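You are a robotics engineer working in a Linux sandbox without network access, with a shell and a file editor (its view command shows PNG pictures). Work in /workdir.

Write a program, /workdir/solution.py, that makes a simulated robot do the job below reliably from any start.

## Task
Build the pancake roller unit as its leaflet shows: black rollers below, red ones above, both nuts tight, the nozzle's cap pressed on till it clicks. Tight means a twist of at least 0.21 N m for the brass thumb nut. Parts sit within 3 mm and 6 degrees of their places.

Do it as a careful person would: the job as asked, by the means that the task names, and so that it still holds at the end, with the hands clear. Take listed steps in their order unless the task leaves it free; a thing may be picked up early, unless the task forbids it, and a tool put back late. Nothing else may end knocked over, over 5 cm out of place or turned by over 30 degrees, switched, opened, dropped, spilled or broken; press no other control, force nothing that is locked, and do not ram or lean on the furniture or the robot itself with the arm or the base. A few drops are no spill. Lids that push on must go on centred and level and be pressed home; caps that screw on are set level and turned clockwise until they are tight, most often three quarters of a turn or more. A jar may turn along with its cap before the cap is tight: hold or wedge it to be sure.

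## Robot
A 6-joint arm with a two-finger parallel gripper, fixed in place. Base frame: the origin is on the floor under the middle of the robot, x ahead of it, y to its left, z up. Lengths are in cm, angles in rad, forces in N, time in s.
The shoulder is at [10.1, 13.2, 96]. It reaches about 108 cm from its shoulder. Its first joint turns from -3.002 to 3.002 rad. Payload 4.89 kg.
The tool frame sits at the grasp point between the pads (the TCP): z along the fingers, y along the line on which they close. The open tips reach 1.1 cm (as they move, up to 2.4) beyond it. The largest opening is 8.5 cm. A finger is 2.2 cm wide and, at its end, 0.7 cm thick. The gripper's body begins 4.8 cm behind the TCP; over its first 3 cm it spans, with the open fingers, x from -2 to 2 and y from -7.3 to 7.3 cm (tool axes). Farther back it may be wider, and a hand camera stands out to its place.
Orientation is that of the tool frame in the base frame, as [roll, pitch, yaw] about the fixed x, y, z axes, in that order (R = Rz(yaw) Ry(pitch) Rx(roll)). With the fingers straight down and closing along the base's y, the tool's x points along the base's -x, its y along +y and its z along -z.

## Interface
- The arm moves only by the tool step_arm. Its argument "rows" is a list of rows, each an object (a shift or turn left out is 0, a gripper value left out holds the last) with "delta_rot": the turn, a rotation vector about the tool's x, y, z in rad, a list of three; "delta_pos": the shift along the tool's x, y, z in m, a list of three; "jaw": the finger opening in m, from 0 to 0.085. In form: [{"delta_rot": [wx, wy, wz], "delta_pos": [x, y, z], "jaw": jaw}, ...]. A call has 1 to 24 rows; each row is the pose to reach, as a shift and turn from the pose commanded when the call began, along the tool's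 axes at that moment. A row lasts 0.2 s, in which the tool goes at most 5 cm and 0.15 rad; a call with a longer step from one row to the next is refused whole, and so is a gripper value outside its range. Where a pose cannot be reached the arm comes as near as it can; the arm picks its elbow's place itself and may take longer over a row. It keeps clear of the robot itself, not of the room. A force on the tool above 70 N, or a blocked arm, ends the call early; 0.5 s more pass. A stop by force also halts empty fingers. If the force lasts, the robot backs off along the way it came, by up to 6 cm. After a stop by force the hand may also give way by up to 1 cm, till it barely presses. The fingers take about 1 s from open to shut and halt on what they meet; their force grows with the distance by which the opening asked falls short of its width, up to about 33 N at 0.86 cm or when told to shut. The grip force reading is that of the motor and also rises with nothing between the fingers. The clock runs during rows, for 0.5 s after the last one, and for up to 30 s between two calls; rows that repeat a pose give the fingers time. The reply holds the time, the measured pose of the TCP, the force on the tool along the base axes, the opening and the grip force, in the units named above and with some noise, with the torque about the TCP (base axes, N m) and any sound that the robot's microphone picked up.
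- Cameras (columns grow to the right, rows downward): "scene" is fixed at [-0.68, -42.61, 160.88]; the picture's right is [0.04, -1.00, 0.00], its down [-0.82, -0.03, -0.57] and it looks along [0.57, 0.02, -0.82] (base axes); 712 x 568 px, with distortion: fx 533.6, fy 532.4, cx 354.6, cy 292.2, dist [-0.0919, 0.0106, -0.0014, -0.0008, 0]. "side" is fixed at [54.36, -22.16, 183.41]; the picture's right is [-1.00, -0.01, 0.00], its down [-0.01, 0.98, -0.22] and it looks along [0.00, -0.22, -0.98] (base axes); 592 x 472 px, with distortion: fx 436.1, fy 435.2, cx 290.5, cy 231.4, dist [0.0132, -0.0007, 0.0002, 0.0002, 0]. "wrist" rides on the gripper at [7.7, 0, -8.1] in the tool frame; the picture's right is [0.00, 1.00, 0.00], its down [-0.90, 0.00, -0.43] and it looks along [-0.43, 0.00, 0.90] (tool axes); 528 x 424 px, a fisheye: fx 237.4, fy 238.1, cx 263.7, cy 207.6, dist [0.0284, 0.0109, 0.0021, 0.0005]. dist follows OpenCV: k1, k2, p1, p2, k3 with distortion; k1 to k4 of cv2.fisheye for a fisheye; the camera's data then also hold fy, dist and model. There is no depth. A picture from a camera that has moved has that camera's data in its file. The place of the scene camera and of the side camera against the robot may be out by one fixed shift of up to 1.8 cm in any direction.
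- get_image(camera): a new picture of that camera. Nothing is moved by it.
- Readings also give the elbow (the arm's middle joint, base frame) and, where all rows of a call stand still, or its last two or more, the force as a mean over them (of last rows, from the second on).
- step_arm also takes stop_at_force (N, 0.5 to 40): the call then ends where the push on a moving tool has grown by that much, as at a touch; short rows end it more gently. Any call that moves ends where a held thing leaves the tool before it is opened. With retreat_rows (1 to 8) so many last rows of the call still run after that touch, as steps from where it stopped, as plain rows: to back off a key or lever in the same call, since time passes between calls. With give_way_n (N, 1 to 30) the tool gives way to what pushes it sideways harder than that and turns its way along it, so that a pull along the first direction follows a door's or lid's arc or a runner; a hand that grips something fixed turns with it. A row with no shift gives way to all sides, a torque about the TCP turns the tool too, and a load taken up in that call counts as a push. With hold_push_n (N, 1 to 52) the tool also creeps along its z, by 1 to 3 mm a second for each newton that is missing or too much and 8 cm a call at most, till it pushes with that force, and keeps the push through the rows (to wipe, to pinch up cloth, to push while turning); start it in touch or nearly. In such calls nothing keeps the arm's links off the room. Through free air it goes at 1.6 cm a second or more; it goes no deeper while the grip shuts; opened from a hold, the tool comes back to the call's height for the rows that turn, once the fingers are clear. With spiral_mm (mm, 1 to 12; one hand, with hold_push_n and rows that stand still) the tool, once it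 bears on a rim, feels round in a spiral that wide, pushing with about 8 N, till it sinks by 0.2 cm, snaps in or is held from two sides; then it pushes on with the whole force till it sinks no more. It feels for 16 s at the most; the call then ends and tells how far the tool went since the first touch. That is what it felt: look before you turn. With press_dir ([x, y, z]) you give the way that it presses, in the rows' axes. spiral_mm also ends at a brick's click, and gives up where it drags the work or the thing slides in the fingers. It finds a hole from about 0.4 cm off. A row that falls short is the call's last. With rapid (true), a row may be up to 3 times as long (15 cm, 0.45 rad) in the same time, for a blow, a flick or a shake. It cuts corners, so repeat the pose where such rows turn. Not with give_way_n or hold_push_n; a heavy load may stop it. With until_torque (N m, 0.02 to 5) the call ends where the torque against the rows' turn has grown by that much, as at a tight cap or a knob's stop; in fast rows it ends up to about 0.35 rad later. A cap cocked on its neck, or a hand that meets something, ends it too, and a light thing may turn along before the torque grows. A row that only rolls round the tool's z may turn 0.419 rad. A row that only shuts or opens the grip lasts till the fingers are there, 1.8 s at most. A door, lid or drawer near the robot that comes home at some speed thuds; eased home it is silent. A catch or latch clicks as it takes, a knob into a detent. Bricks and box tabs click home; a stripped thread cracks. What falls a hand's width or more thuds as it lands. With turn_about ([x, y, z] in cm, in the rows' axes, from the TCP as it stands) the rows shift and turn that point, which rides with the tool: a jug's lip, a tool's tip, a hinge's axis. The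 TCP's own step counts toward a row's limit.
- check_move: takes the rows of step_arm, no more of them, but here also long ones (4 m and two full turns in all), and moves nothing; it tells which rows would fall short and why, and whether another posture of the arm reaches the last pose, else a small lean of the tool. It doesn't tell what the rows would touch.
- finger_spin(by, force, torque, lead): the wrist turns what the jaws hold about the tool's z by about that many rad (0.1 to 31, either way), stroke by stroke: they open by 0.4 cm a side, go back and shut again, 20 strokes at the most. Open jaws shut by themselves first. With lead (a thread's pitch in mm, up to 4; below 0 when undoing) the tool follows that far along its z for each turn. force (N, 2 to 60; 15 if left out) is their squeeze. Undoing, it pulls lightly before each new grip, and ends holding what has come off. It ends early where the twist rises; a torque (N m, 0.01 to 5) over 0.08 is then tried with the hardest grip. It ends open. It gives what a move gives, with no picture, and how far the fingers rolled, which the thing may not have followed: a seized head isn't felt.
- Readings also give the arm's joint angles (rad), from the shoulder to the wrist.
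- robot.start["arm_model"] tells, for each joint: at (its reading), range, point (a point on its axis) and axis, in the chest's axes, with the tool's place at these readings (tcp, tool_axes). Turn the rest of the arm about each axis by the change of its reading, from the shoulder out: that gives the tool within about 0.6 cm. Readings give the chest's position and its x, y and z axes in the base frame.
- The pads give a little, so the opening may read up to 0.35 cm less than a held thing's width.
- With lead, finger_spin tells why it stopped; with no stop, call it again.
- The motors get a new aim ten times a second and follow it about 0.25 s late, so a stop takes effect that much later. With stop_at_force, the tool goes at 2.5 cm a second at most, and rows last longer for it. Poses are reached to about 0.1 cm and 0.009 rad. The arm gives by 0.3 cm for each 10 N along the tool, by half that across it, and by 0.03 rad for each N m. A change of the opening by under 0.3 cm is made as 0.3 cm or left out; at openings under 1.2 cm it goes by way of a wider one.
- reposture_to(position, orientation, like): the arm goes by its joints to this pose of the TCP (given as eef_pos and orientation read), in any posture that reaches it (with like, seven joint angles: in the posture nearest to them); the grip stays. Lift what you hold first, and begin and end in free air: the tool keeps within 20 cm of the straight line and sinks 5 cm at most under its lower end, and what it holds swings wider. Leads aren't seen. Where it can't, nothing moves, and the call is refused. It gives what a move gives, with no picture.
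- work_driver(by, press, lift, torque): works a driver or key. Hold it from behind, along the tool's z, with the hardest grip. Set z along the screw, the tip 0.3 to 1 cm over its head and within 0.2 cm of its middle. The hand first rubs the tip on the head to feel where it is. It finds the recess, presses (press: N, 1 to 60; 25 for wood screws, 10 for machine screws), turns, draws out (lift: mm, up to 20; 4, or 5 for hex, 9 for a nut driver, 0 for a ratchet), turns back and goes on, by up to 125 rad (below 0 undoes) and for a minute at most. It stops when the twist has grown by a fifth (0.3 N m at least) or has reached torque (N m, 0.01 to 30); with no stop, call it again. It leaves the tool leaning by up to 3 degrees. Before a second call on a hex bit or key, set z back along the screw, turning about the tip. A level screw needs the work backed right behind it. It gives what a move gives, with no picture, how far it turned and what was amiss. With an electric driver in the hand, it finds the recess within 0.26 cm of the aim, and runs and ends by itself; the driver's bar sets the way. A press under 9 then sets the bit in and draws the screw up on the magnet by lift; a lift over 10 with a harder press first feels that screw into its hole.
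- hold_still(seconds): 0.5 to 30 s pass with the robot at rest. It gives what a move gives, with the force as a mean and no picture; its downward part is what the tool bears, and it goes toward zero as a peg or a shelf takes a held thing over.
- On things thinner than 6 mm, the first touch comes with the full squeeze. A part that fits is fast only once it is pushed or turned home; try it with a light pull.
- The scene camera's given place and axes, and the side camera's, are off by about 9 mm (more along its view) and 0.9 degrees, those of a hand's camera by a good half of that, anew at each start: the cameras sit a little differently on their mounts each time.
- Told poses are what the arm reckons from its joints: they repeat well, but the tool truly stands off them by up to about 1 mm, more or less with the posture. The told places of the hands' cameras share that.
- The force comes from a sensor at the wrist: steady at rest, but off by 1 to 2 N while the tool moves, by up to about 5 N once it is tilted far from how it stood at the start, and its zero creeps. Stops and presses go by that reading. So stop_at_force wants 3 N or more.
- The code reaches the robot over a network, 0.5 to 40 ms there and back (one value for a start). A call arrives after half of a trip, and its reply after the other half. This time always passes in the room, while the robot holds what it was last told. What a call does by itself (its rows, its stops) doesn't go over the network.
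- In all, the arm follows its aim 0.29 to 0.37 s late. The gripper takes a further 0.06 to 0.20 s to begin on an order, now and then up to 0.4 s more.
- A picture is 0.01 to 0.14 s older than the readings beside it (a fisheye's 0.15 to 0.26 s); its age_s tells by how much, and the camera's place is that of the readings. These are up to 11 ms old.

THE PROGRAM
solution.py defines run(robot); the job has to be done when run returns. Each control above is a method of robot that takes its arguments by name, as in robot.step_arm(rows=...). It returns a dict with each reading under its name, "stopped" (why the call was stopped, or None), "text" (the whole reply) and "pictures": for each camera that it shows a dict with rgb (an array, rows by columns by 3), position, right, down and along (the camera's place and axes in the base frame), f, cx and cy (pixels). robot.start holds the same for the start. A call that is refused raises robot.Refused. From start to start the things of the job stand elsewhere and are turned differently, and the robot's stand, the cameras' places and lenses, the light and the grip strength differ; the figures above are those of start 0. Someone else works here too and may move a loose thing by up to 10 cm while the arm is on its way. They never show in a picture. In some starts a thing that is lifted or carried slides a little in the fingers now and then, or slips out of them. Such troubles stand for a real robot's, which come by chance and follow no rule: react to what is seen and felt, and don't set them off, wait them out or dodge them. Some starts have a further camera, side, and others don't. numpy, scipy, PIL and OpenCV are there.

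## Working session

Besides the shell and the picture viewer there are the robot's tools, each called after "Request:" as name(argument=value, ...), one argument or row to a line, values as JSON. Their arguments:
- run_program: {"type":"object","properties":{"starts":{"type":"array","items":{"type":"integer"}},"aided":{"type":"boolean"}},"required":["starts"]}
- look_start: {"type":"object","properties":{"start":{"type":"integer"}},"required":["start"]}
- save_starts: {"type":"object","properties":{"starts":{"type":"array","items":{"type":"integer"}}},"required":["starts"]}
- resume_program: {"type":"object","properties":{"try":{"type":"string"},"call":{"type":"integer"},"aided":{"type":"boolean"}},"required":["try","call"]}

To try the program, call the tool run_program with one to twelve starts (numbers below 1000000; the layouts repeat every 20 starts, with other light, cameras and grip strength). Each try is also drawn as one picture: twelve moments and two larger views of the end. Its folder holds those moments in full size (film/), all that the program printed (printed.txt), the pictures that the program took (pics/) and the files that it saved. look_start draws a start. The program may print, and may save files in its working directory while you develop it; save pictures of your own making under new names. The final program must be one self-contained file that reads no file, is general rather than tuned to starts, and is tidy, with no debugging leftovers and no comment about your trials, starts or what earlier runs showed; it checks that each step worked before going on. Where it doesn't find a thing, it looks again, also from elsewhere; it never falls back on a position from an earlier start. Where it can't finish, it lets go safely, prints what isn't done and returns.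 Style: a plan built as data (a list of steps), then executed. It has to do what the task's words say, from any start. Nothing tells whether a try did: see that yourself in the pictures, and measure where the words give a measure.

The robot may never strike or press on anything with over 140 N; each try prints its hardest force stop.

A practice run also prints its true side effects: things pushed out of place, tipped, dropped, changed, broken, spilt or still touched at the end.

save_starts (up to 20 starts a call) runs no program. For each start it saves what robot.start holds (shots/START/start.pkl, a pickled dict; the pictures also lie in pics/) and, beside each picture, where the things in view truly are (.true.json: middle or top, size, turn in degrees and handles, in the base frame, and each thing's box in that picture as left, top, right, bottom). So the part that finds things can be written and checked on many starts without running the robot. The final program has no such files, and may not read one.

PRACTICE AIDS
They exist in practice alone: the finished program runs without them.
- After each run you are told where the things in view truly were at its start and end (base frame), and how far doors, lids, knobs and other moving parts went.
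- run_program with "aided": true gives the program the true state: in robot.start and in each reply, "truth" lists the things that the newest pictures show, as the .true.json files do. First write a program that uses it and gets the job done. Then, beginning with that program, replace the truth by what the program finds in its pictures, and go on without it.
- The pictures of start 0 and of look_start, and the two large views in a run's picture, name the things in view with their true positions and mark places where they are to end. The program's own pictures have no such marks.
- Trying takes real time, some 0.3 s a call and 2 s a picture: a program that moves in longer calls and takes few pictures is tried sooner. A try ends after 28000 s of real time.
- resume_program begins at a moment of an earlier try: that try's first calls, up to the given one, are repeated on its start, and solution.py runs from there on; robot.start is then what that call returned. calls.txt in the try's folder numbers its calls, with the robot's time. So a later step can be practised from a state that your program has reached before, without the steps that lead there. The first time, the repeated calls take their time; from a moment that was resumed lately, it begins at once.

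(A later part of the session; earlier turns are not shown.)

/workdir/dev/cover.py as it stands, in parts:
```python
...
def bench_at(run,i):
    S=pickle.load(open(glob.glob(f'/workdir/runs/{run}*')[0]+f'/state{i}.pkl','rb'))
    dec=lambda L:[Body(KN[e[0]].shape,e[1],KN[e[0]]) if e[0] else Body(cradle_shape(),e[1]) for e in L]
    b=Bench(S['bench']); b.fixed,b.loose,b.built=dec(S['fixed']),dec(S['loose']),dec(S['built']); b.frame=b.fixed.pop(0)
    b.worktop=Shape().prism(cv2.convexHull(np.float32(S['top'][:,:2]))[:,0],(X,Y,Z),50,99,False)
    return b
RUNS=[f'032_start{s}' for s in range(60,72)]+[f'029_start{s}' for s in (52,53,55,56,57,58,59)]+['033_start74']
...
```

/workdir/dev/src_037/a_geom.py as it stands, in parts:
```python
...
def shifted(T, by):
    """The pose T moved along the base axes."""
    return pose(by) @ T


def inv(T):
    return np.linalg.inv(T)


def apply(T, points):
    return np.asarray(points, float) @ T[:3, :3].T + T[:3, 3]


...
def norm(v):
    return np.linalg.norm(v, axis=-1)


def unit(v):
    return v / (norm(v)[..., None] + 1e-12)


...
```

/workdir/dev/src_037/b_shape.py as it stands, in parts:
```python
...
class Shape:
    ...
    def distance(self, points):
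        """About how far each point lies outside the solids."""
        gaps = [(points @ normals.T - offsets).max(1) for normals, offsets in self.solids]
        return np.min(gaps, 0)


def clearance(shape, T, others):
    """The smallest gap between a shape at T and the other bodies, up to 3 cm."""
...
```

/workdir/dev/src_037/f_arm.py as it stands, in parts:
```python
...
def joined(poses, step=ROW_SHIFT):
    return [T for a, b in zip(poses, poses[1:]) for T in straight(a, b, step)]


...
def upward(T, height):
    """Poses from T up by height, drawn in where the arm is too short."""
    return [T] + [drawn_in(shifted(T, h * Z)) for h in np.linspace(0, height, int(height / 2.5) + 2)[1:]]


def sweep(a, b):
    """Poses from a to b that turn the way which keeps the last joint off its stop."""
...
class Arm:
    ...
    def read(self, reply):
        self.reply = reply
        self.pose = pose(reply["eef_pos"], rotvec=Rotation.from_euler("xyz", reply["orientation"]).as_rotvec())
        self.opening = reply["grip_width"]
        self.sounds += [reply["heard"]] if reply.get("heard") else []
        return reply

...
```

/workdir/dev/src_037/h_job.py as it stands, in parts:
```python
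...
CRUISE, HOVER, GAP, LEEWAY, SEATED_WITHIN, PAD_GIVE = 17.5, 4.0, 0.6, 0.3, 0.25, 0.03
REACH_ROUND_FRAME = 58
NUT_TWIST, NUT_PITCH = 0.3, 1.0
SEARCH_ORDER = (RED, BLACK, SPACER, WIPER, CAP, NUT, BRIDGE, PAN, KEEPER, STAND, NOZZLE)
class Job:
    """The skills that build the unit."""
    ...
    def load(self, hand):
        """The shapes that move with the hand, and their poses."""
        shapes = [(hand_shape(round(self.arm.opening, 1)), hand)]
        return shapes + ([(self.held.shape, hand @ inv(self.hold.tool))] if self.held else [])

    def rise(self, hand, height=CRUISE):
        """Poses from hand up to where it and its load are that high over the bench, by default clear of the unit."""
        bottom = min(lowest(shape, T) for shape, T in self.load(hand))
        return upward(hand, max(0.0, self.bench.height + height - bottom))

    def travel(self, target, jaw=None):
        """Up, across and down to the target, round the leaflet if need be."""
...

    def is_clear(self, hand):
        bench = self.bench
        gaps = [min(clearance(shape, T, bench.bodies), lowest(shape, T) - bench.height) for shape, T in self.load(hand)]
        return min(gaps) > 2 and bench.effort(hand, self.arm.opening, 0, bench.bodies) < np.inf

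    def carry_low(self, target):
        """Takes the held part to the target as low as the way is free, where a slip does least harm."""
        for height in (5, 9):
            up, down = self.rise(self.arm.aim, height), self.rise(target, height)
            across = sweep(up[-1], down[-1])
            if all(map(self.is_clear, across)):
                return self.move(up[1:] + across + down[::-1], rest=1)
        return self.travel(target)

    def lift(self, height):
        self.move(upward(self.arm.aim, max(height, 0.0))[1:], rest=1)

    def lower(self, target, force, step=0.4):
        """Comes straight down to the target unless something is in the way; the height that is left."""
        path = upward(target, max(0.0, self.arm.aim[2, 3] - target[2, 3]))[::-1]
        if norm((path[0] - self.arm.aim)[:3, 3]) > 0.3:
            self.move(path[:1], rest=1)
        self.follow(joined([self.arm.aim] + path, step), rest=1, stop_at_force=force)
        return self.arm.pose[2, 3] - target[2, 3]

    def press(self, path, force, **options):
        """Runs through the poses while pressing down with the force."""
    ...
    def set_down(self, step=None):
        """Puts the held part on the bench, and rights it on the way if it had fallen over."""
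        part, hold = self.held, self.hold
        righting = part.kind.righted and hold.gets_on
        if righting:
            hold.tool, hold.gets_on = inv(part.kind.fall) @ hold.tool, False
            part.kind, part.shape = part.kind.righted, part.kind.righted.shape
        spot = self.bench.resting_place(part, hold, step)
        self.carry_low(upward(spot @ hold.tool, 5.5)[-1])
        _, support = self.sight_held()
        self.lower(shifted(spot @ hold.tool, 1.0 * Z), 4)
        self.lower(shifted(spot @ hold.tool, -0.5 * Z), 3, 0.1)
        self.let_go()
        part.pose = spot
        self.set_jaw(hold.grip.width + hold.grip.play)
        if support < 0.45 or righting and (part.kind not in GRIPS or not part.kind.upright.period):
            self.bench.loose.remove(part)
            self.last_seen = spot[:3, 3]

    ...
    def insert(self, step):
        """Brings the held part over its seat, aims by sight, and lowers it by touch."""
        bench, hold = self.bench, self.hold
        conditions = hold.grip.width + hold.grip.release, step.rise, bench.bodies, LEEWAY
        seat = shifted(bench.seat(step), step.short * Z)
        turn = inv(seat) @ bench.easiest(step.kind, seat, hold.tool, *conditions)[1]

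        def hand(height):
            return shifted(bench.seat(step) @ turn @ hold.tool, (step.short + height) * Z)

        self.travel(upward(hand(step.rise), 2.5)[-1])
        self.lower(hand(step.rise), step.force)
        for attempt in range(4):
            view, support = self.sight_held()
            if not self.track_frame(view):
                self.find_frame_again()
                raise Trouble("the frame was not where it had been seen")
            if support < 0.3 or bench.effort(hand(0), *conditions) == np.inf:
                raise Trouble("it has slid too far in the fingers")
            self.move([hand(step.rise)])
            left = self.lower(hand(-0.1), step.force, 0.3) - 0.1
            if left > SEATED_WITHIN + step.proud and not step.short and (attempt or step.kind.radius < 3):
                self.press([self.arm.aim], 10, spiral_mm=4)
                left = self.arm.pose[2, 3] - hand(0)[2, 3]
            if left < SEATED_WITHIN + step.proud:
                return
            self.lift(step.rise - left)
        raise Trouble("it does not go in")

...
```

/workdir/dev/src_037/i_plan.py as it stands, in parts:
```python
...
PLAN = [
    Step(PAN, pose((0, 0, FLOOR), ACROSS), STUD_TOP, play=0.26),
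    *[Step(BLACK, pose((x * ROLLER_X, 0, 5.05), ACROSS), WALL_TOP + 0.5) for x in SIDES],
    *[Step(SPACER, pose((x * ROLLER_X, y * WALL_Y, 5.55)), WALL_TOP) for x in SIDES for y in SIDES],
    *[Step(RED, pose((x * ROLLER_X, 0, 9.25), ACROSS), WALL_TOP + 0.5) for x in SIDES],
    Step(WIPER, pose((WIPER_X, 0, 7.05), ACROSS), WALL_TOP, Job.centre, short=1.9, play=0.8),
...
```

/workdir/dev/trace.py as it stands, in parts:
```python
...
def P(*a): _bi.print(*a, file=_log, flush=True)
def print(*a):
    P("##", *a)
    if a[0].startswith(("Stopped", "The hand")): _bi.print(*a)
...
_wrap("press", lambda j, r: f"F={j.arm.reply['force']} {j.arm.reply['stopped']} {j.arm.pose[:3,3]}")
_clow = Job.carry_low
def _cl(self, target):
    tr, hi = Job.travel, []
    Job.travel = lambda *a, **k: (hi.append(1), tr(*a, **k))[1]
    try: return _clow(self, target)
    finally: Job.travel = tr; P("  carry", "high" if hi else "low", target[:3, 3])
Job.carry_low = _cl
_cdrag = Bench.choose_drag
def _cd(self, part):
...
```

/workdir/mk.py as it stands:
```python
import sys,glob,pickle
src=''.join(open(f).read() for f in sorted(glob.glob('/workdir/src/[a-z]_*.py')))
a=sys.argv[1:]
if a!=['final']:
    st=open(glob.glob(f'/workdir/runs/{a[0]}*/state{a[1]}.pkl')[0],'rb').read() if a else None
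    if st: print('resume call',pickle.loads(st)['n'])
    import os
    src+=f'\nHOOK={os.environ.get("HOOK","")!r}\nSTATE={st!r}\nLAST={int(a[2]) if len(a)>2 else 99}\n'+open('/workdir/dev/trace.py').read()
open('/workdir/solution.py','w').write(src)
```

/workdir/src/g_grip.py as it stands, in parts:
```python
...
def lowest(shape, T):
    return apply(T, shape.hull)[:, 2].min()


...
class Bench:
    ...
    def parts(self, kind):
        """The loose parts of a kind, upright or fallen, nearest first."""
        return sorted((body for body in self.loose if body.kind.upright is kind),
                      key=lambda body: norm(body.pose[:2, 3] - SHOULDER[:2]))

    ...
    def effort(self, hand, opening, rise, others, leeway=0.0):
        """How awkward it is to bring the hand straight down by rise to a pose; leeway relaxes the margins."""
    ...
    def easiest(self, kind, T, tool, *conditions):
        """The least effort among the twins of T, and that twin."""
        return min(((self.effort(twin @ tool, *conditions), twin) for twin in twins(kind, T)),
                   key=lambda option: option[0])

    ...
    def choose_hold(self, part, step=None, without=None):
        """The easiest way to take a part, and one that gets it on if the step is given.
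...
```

View /workdir/runs/038_start95/film.png

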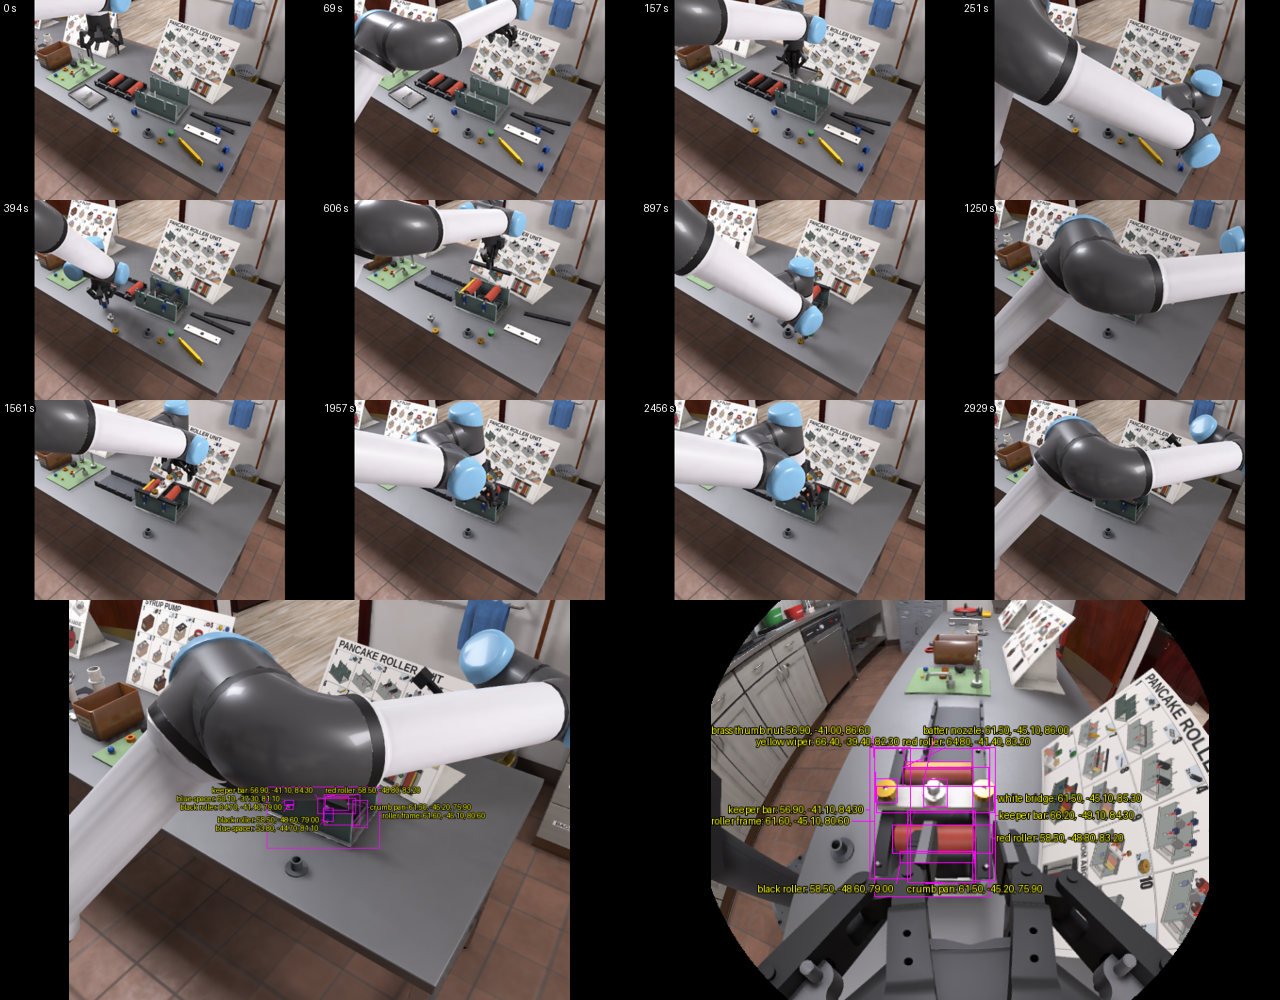

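```bash
cd /workdir; grep -l "find_frame_again" runs/*/log.txt | head; grep -h "not where it had been seen" runs/0[23]*/log.txt | sort | uniq -c | sort -rn | head -20; sed -n 150,200p dev/trace.py; cat dev/lib.py | head -40; cat dev/cover.py | head -40
```

```text
     13 ## spacer: it was not where it had been seen
      3 ## nozzle: it was not where it had been seen
      3 ## crumb pan: it was not where it had been seen
      3 ## cap: it was not where it had been seen
      2 ## keeper bar: it was not where it had been seen
      1 ## wiper: it was not where it had been seen
      1 ## thumb nut: it was not where it had been seen
    if STATE:
        S = _pk.loads(STATE); KN = {k.name: k for k in (FRAME, LEAFLET, STAND, *GRIPS)}; robot.n = S["n"]
        def survey(self):
            dec = lambda L: [Body(KN[e[0]].shape, e[1], KN[e[0]]) if e[0] else Body(cradle_shape(), e[1]) for e in L]
            b = self.bench; self.mount[:] = S["mount"]; b.height = S["bench"]
            b.fixed, b.loose, b.built = dec(S["fixed"]), dec(S["loose"]), dec(S["built"]); b.frame = b.fixed.pop(0)
            b.worktop = Shape().prism(cv2.convexHull(np.float32(S['top'][:, :2]))[:, 0], (X, Y, Z), 50, 99, False)
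        Job.survey = survey
        _b2 = Job.build
        Job.build = lambda self, step, *a, **k: _b2(self, step, *a, **k) if S["i"] <= PLAN.index(step) < LAST else None
    globals()["robot_at"] = lambda n: setattr(robot, "n", n)
    exec(HOOK, globals())
    _run(robot)
import glob,pickle,json,os
src=''.join(open(f).read() for f in sorted(glob.glob('/workdir/src/[a-z]_*.py')))
exec(compile(src,'solution','exec'))
def ortho(v,T,xr,yr,res,axes=(X,Y),img=None):
    xs=np.arange(xr[0],xr[1],res)+res/2; ys=np.arange(yr[1],yr[0],-res)-res/2
    A,B=np.meshgrid(xs,ys); P=apply(T,A[...,None]*axes[0]+B[...,None]*axes[1])
    uv=v.project(P).astype(np.float32)
    return np.clip(cv2.remap(v.rgb if img is None else img,uv[...,0],uv[...,1],cv2.INTER_CUBIC),0,255).astype(np.uint8)
def grid(im,xr,yr,res,step=1.0):
    im=im.copy()
    for x in np.arange(np.ceil(xr[0]/step)*step,xr[1],step):
        for y in np.arange(np.ceil(yr[0]/step)*step,yr[1],step):
            cv2.circle(im,(int((x-xr[0])/res),int((yr[1]-y)/res)),1,(255,0,255),-1)
        cv2.putText(im,f'{x:g}',(int((x-xr[0])/res)-6,10),0,0.35,(255,255,0))
    for y in np.arange(np.ceil(yr[0]/step)*step,yr[1],step): cv2.putText(im,f'{y:g}',(0,int((yr[1]-y)/res)+4),0,0.35,(255,255,0))
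    return im
def save(name,rows):
    rows=[np.hstack([np.pad(i,((0,max(j.shape[0] for j in r)-i.shape[0]),(0,0),(0,0))) for i in r]) for r in rows]
    w=max(r.shape[1] for r in rows)
    cv2.imwrite(name,np.vstack([np.pad(r,((0,0),(0,w-r.shape[1]),(0,0))) for r in rows])[...,::-1].astype(np.uint8))
def overlay(v,items,k=3,pad=12,gain=1.0):
    pts=[]
    for shape,T in items:
        e=Edges(v,shape,T,2,[(s,t,0.0) for s,t in items if s is not shape or t is not T])
        if e.count: pts.append(v.project(e.points))
    if not pts: return np.zeros((10,10,3),np.uint8)
    pts=np.vstack(pts); lo=np.maximum(pts.min(0)-pad,0).astype(int); hi=np.minimum(pts.max(0)+pad,v.size).astype(int)
    im=np.clip(gain*cv2.resize(v.rgb[lo[1]:hi[1],lo[0]:hi[0]],None,fx=k,fy=k,interpolation=cv2.INTER_CUBIC),0,255).astype(np.uint8)
    for p in pts: cv2.circle(im,tuple((((p-lo+.5)*k-.5)*16).astype(int)),16,(255,0,255),-1,cv2.LINE_AA,4)
    return im
def gfit(build,x0,obs,sig,M,free_mount=True,sched=(6,4,3,2,1.5,1.2,1,1),verbose=True):
    """build(x)-> dict name:(shape,T); obs: list (name,view). dims+poses by finite differences"""
    x=np.array(x0,float); sig=np.array(sig,float)
    for spread in sched:
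        B=build(x); Bs=[]
        for j in range(len(x)):
            d=x.copy(); d[j]+=1e-6; Bs.append(build(d))
        J=[];r=[];w=[];per=[]
        for name,v in obs:
            sh,T=B[name][:2]
# cover.py SEED N [kindname]: random dropped parts close to fixed things; can the hand get at them?
from data import *
import sys,time
def bench_at(run,i):
    S=pickle.load(open(glob.glob(f'/workdir/runs/{run}*')[0]+f'/state{i}.pkl','rb'))
    dec=lambda L:[Body(KN[e[0]].shape,e[1],KN[e[0]]) if e[0] else Body(cradle_shape(),e[1]) for e in L]
    b=Bench(S['bench']); b.fixed,b.loose,b.built=dec(S['fixed']),dec(S['loose']),dec(S['built']); b.frame=b.fixed.pop(0)
    b.worktop=Shape().prism(cv2.convexHull(np.float32(S['top'][:,:2]))[:,0],(X,Y,Z),50,99,False)
    return b
RUNS=[f'032_start{s}' for s in range(60,72)]+[f'029_start{s}' for s in (52,53,55,56,57,58,59)]+['033_start74']
def case(seed,only=None):
    rng=np.random.default_rng(seed); run=RUNS[rng.integers(len(RUNS))]
    i=rng.choice([j for j in range(3,17) if j not in (7,8) and (not only or PLAN[j].kind.name in only)]); step=PLAN[i]; b=bench_at(run,i)
    b.loose=[x for x in b.loose if x not in b.parts(step.kind)[:1]]
    ks=[k for k in stances(step.kind) if k is not WIPER_ON_END]; kind=ks[rng.integers(len(ks))]
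    while True:
        p=Body(kind.shape,pose(b.middle+[*rng.uniform(-22,22,2),0],rng.uniform(0,6.3)),kind)
        if not b.in_unit(p) and 0<clearance(p.shape,p.pose,[b.frame])<1.5 and clearance(p.shape,p.pose,b.bodies)>0: break
    b.loose.append(p)
    return run,i,b,step,p
if __name__=='__main__':
  for seed in range(int(sys.argv[1]),int(sys.argv[1])+int(sys.argv[2])):
    run,i,b,step,p=case(seed,sys.argv[3:]); t=time.time()
    h=b.choose_hold(p,step) or b.choose_hold(p); r='on' if h and h.gets_on else 'off' if h else 'NONE'
    if not h and hasattr(b,'choose_drag'): r='shove' if b.choose_drag(p) else r
    if r=='NONE' and any(b.choose_hold(p,without=n) for n in b.loose if n is not p and clearance(p.shape,p.pose,[n])<3): r='neighbour'
    L=inv(b.frame.pose)@p.pose
    print(seed,run[4:],i,p.kind.name,r,L[:2,3].round(1),round(np.degrees(yaw_of(L))),'dist',round(norm(p.pose[:2,3]-SHOULDER[:2])),f'{time.time()-t:.0f}s',flush=True)
```

```bash
cd /workdir; python3 - <<'E'
p='src/h_job.py'; s=open(p).read()
a=s.index('    def is_clear(self, hand):'); b=s.index('    def lift(self, height):')
s=s[:a]+'''    def is_clear(self, hand):
        bench = self.bench
        return (all(clearance(shape, T, bench.bodies) > 2 for shape, T in self.load(hand)) and self.headroom(hand) > 2
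                and bench.effort(hand, self.arm.opening, 0, bench.bodies) < np.inf)

    def carry(self, target):
        """Takes the held part to the target, low as far as the way is free, since there a fall does least harm."""
        start, frame = self.arm.aim, self.bench.frame
        stretches = sorted(product(np.linspace(0, 1, 11), CARRY_HEIGHTS), key=lambda s: s[0] * (s[1] - CRUISE))
        for (share, height), turned in product(stretches, (target, start)):
            end = shifted(turned, (start + share * (target - start) - turned)[:3, 3])
            end = shifted(end, (height - self.headroom(end)) * Z)
            arrives, (shape, T) = share == 1 and turned is target, self.load(end)[1]
            room = frame.shape.distance(apply(inv(frame.pose) @ T, shape.hull)).min()
            if not (arrives or room > ROOM_TO_RISE) or not self.is_clear(end):
                continue
            up = self.rise(start, height)
            across = sweep(up[-1], end)
            if all(map(self.is_clear, across)):
                if arrives:
                    return self.move(up[1:] + across + [target], rest=1)
                self.move(up[1:] + across)
                break
        return self.travel(target)

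'''+s[b:]
old='''    def rise(self, hand, height=CRUISE):
        """Poses from hand up to where it and its load are that high over the bench, by default clear of the unit."""
        bottom = min(lowest(shape, T) for shape, T in self.load(hand))
        return upward(hand, max(0.0, self.bench.height + height - bottom))
'''
new='''    def headroom(self, hand):
        """How high the hand and its load are over the bench."""
        return min(lowest(shape, T) for shape, T in self.load(hand)) - self.bench.height

    def rise(self, hand, height=CRUISE):
        """Poses from hand up to that much headroom, by default enough to clear the unit."""
        return upward(hand, max(0.0, height - self.headroom(hand)))
'''
assert old in s; s=s.replace(old,new)
s=s.replace("self.carry_low(","self.carry(")
old="        self.travel(upward(hand(step.rise), 2.5)[-1])\n"
assert old in s; s=s.replace(old,"        self.carry(upward(hand(step.rise), 2.5)[-1])\n")
s=s.replace("REACH_ROUND_FRAME = 58\n","CARRY_HEIGHTS, ROOM_TO_RISE = (3.5, 5.5, 7, 9), 4.5\nREACH_ROUND_FRAME = 58\n")
open(p,'w').write(s)
p='dev/trace.py'; s=open(p).read()
a=s.index('_clow = Job.carry_low'); b=s.index('_cdrag =')
s=s[:a]+'''_clow = Job.carry
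def _cl(self, target):
    tr, hi, a, t0 = Job.travel, [], self.arm.aim, _t.process_time()
    Job.travel = lambda j, *a, **k: (hi.append((j.arm.aim[:2, 3], round(j.headroom(j.arm.aim), 1))), tr(j, *a, **k))[1]
    try: return _clow(self, target)
    finally: Job.travel = tr; P("  carry", a[:2, 3], hi or "low", target[:2, 3], f"cpu={_t.process_time() - t0:.1f}")
Job.carry = _cl
'''+s[b:]
open(p,'w').write(s)
E
cat > dev/carry.py <<'E'
# offline: which low routes are chosen
from cover import *
import types
np.set_printoptions(suppress=True,precision=1,linewidth=200)
for run in RUNS[int(sys.argv[1]):int(sys.argv[2])]:
  for i in range(17):
    b=bench_at(run,i); step=PLAN[i]
    if not b.parts(step.kind): continue
    part=b.parts(step.kind)[0]; hold=b.choose_hold(part,step)
    if not hold: continue
    j=Job.__new__(Job); j.bench=b; b.loose.remove(part); j.held,j.hold=part,hold
    j.arm=types.SimpleNamespace(aim=hold.hand,opening=hold.grip.width)
    seat=shifted(b.seat(step),step.short*Z); tw=b.easiest(step.kind,seat,hold.tool,hold.grip.width+hold.grip.release,step.rise,b.bodies,LEEWAY)[1]
    target=upward(shifted(tw@hold.tool,step.rise*Z),2.5)[-1]
    moves=[]
    def move(path,jaw=None,rest=0):
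        rows=joined([j.arm.aim]+path); moves.append([j.headroom(T) for T in rows]); j.arm.aim=path[-1]
    j.move=move
    j.travel(target); old=sum(map(sum,moves)); moves.clear(); j.arm.aim=hold.hand
    t=time.time(); j.carry(target)
    print(run[4:],i,step.kind.name,f'd={norm((target-hold.hand)[:2,3]):.0f} old={old:.0f} new={sum(map(sum,moves)):.0f}',[(len(m),round(float(max(m)),1)) for m in moves],f'{time.time()-t:.1f}s',flush=True)
E
cd dev; python3 carry.py 0 3
```

```text
start60 0 crumb pan d=33 old=323 new=302 [(7, 3.5), (18, 17.5)] 0.5s
start60 1 black roller d=19 old=253 new=265 [(6, 7.0), (15, 17.5)] 0.4s
start60 2 black roller d=41 old=358 new=339 [(9, 7.0), (18, 17.5)] 0.4s
start60 3 spacer d=7 old=431 new=305 [(21, 7.0), (11, 17.5)] 0.9s
start60 4 spacer d=48 old=404 new=355 [(17, 5.5), (17, 17.5)] 0.5s
start60 5 spacer d=11 old=264 new=270 [(11, 7.0), (13, 17.5)] 0.4s
start60 6 spacer d=12 old=308 new=291 [(14, 7.0), (13, 17.5)] 0.6s
start60 7 red roller d=13 old=218 new=241 [(5, 7.0), (14, 17.5)] 0.3s
start60 8 red roller d=34 old=340 new=315 [(7, 5.5), (18, 17.5)] 0.4s
start60 9 wiper d=25 old=282 new=240 [(11, 3.5), (14, 17.5)] 0.4s
start60 10 keeper bar d=22 old=252 new=271 [(6, 9.0), (14, 17.5)] 0.3s
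start60 11 keeper bar d=31 old=357 new=280 [(16, 3.5), (15, 17.5)] 0.6s
start60 12 bridge d=36 old=322 new=286 [(10, 7.0), (14, 17.5)] 0.6s
start60 13 thumb nut d=16 old=384 new=415 [(6, 7.0), (23, 17.5)] 0.3s
start60 14 thumb nut d=21 old=252 new=252 [(18, 17.5)] 0.2s
start60 15 nozzle d=27 old=294 new=250 [(8, 3.5), (15, 17.5)] 0.3s
start60 16 cap d=21 old=245 new=249 [(6, 5.5), (14, 17.6)] 0.3s
start61 0 crumb pan d=33 old=305 new=277 [(5, 3.5), (17, 17.5)] 0.3s
start61 1 black roller d=22 old=270 new=272 [(7, 7.0), (15, 17.5)] 0.3s
start61 2 black roller d=43 old=375 new=346 [(10, 7.0), (18, 17.5)] 0.4s
start61 3 spacer d=23 old=256 new=293 [(9, 5.5), (16, 17.5)] 0.3s
start61 4 spacer d=33 old=448 new=400 [(22, 5.5), (18, 17.5)] 0.8s
start61 5 spacer d=21 old=501 new=420 [(25, 7.0), (16, 17.5)] 0.6s
start61 6 spacer d=9 old=194 new=207 [(7, 7.0), (11, 17.5)] 0.3s
start61 7 red roller d=17 old=253 new=258 [(5, 7.0), (15, 17.5)] 0.3s
start61 8 red roller d=37 old=358 new=315 [(7, 5.5), (18, 17.5)] 0.3s
start61 9 wiper d=20 old=361 new=267 [(17, 5.5), (12, 17.5)] 0.5s
start61 10 keeper bar d=31 old=305 new=291 [(4, 3.5), (18, 17.5)] 0.2s
start61 11 keeper bar d=30 old=305 new=282 [(6, 5.5), (16, 17.5)] 0.2s
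start61 12 bridge d=25 old=349 new=281 [(16, 3.5), (15, 17.5)] 0.7s
start61 13 thumb nut d=30 old=296 new=246 [(9, 5.5), (13, 17.5)] 0.4s
start61 14 thumb nut d=20 old=253 new=265 [(6, 5.5), (15, 17.5)] 0.3s
start61 15 nozzle d=39 old=346 new=274 [(10, 3.5), (16, 17.5)] 0.3s
start61 16 cap d=18 old=228 new=214 [(6, 5.5), (12, 17.6)] 0.3s
start62 0 crumb pan d=29 old=288 new=277 [(5, 5.5), (16, 17.5)] 0.4s
start62 1 black roller d=20 old=253 new=272 [(7, 7.0), (15, 17.5)] 0.5s
start62 2 black roller d=40 old=358 new=339 [(9, 7.0), (18, 17.5)] 0.5s
start62 3 spacer d=32 old=518 new=369 [(26, 5.5), (15, 17.5)] 0.7s
start62 4 spacer d=32 old=308 new=356 [(14, 5.5), (18, 17.5)] 0.6s
start62 5 spacer d=10 old=483 new=483 [(31, 17.5)] 0.2s
start62 6 spacer d=26 old=291 new=258 [(9, 5.5), (14, 17.5)] 0.3s
start62 7 red roller d=16 old=235 new=257 [(6, 5.5), (15, 17.5)] 0.3s
start62 8 red roller d=35 old=340 new=315 [(7, 5.5), (18, 17.5)] 0.3s
start62 9 wiper d=14 old=291 new=226 [(12, 3.5), (13, 17.5)] 0.4s
start62 10 keeper bar d=29 old=568 new=375 [(28, 3.5), (18, 17.5)] 0.7s
start62 11 keeper bar d=28 old=515 new=330 [(25, 3.5), (16, 17.5)] 1.1s
start62 12 bridge d=37 old=331 new=269 [(10, 5.5), (14, 17.5)] 0.3s
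start62 13 thumb nut d=8 old=183 new=189 [(5, 5.5), (11, 17.5)] 0.2s
start62 14 thumb nut d=9 old=463 new=364 [(24, 9.0), (10, 17.5)] 1.4s
start62 15 nozzle d=18 old=267 new=272 [(11, 5.5), (14, 17.5)] 0.7s
start62 16 cap d=17 old=228 new=281 [(9, 7.0), (14, 17.6)] 0.4s
```

```bash
cd /workdir; python3 mk.py; python3 -c "import ast;ast.parse(open('solution.py').read())"; tail -c 300 solution.py; grep -n "^HOOK" solution.py
```

```text
X, Y, Z), 50, 99, False)
        Job.survey = survey
        _b2 = Job.build
        Job.build = lambda self, step, *a, **k: _b2(self, step, *a, **k) if S["i"] <= PLAN.index(step) < LAST else None
    globals()["robot_at"] = lambda n: setattr(robot, "n", n)
    exec(HOOK, globals())
    _run(robot)
1708:HOOK=''
```

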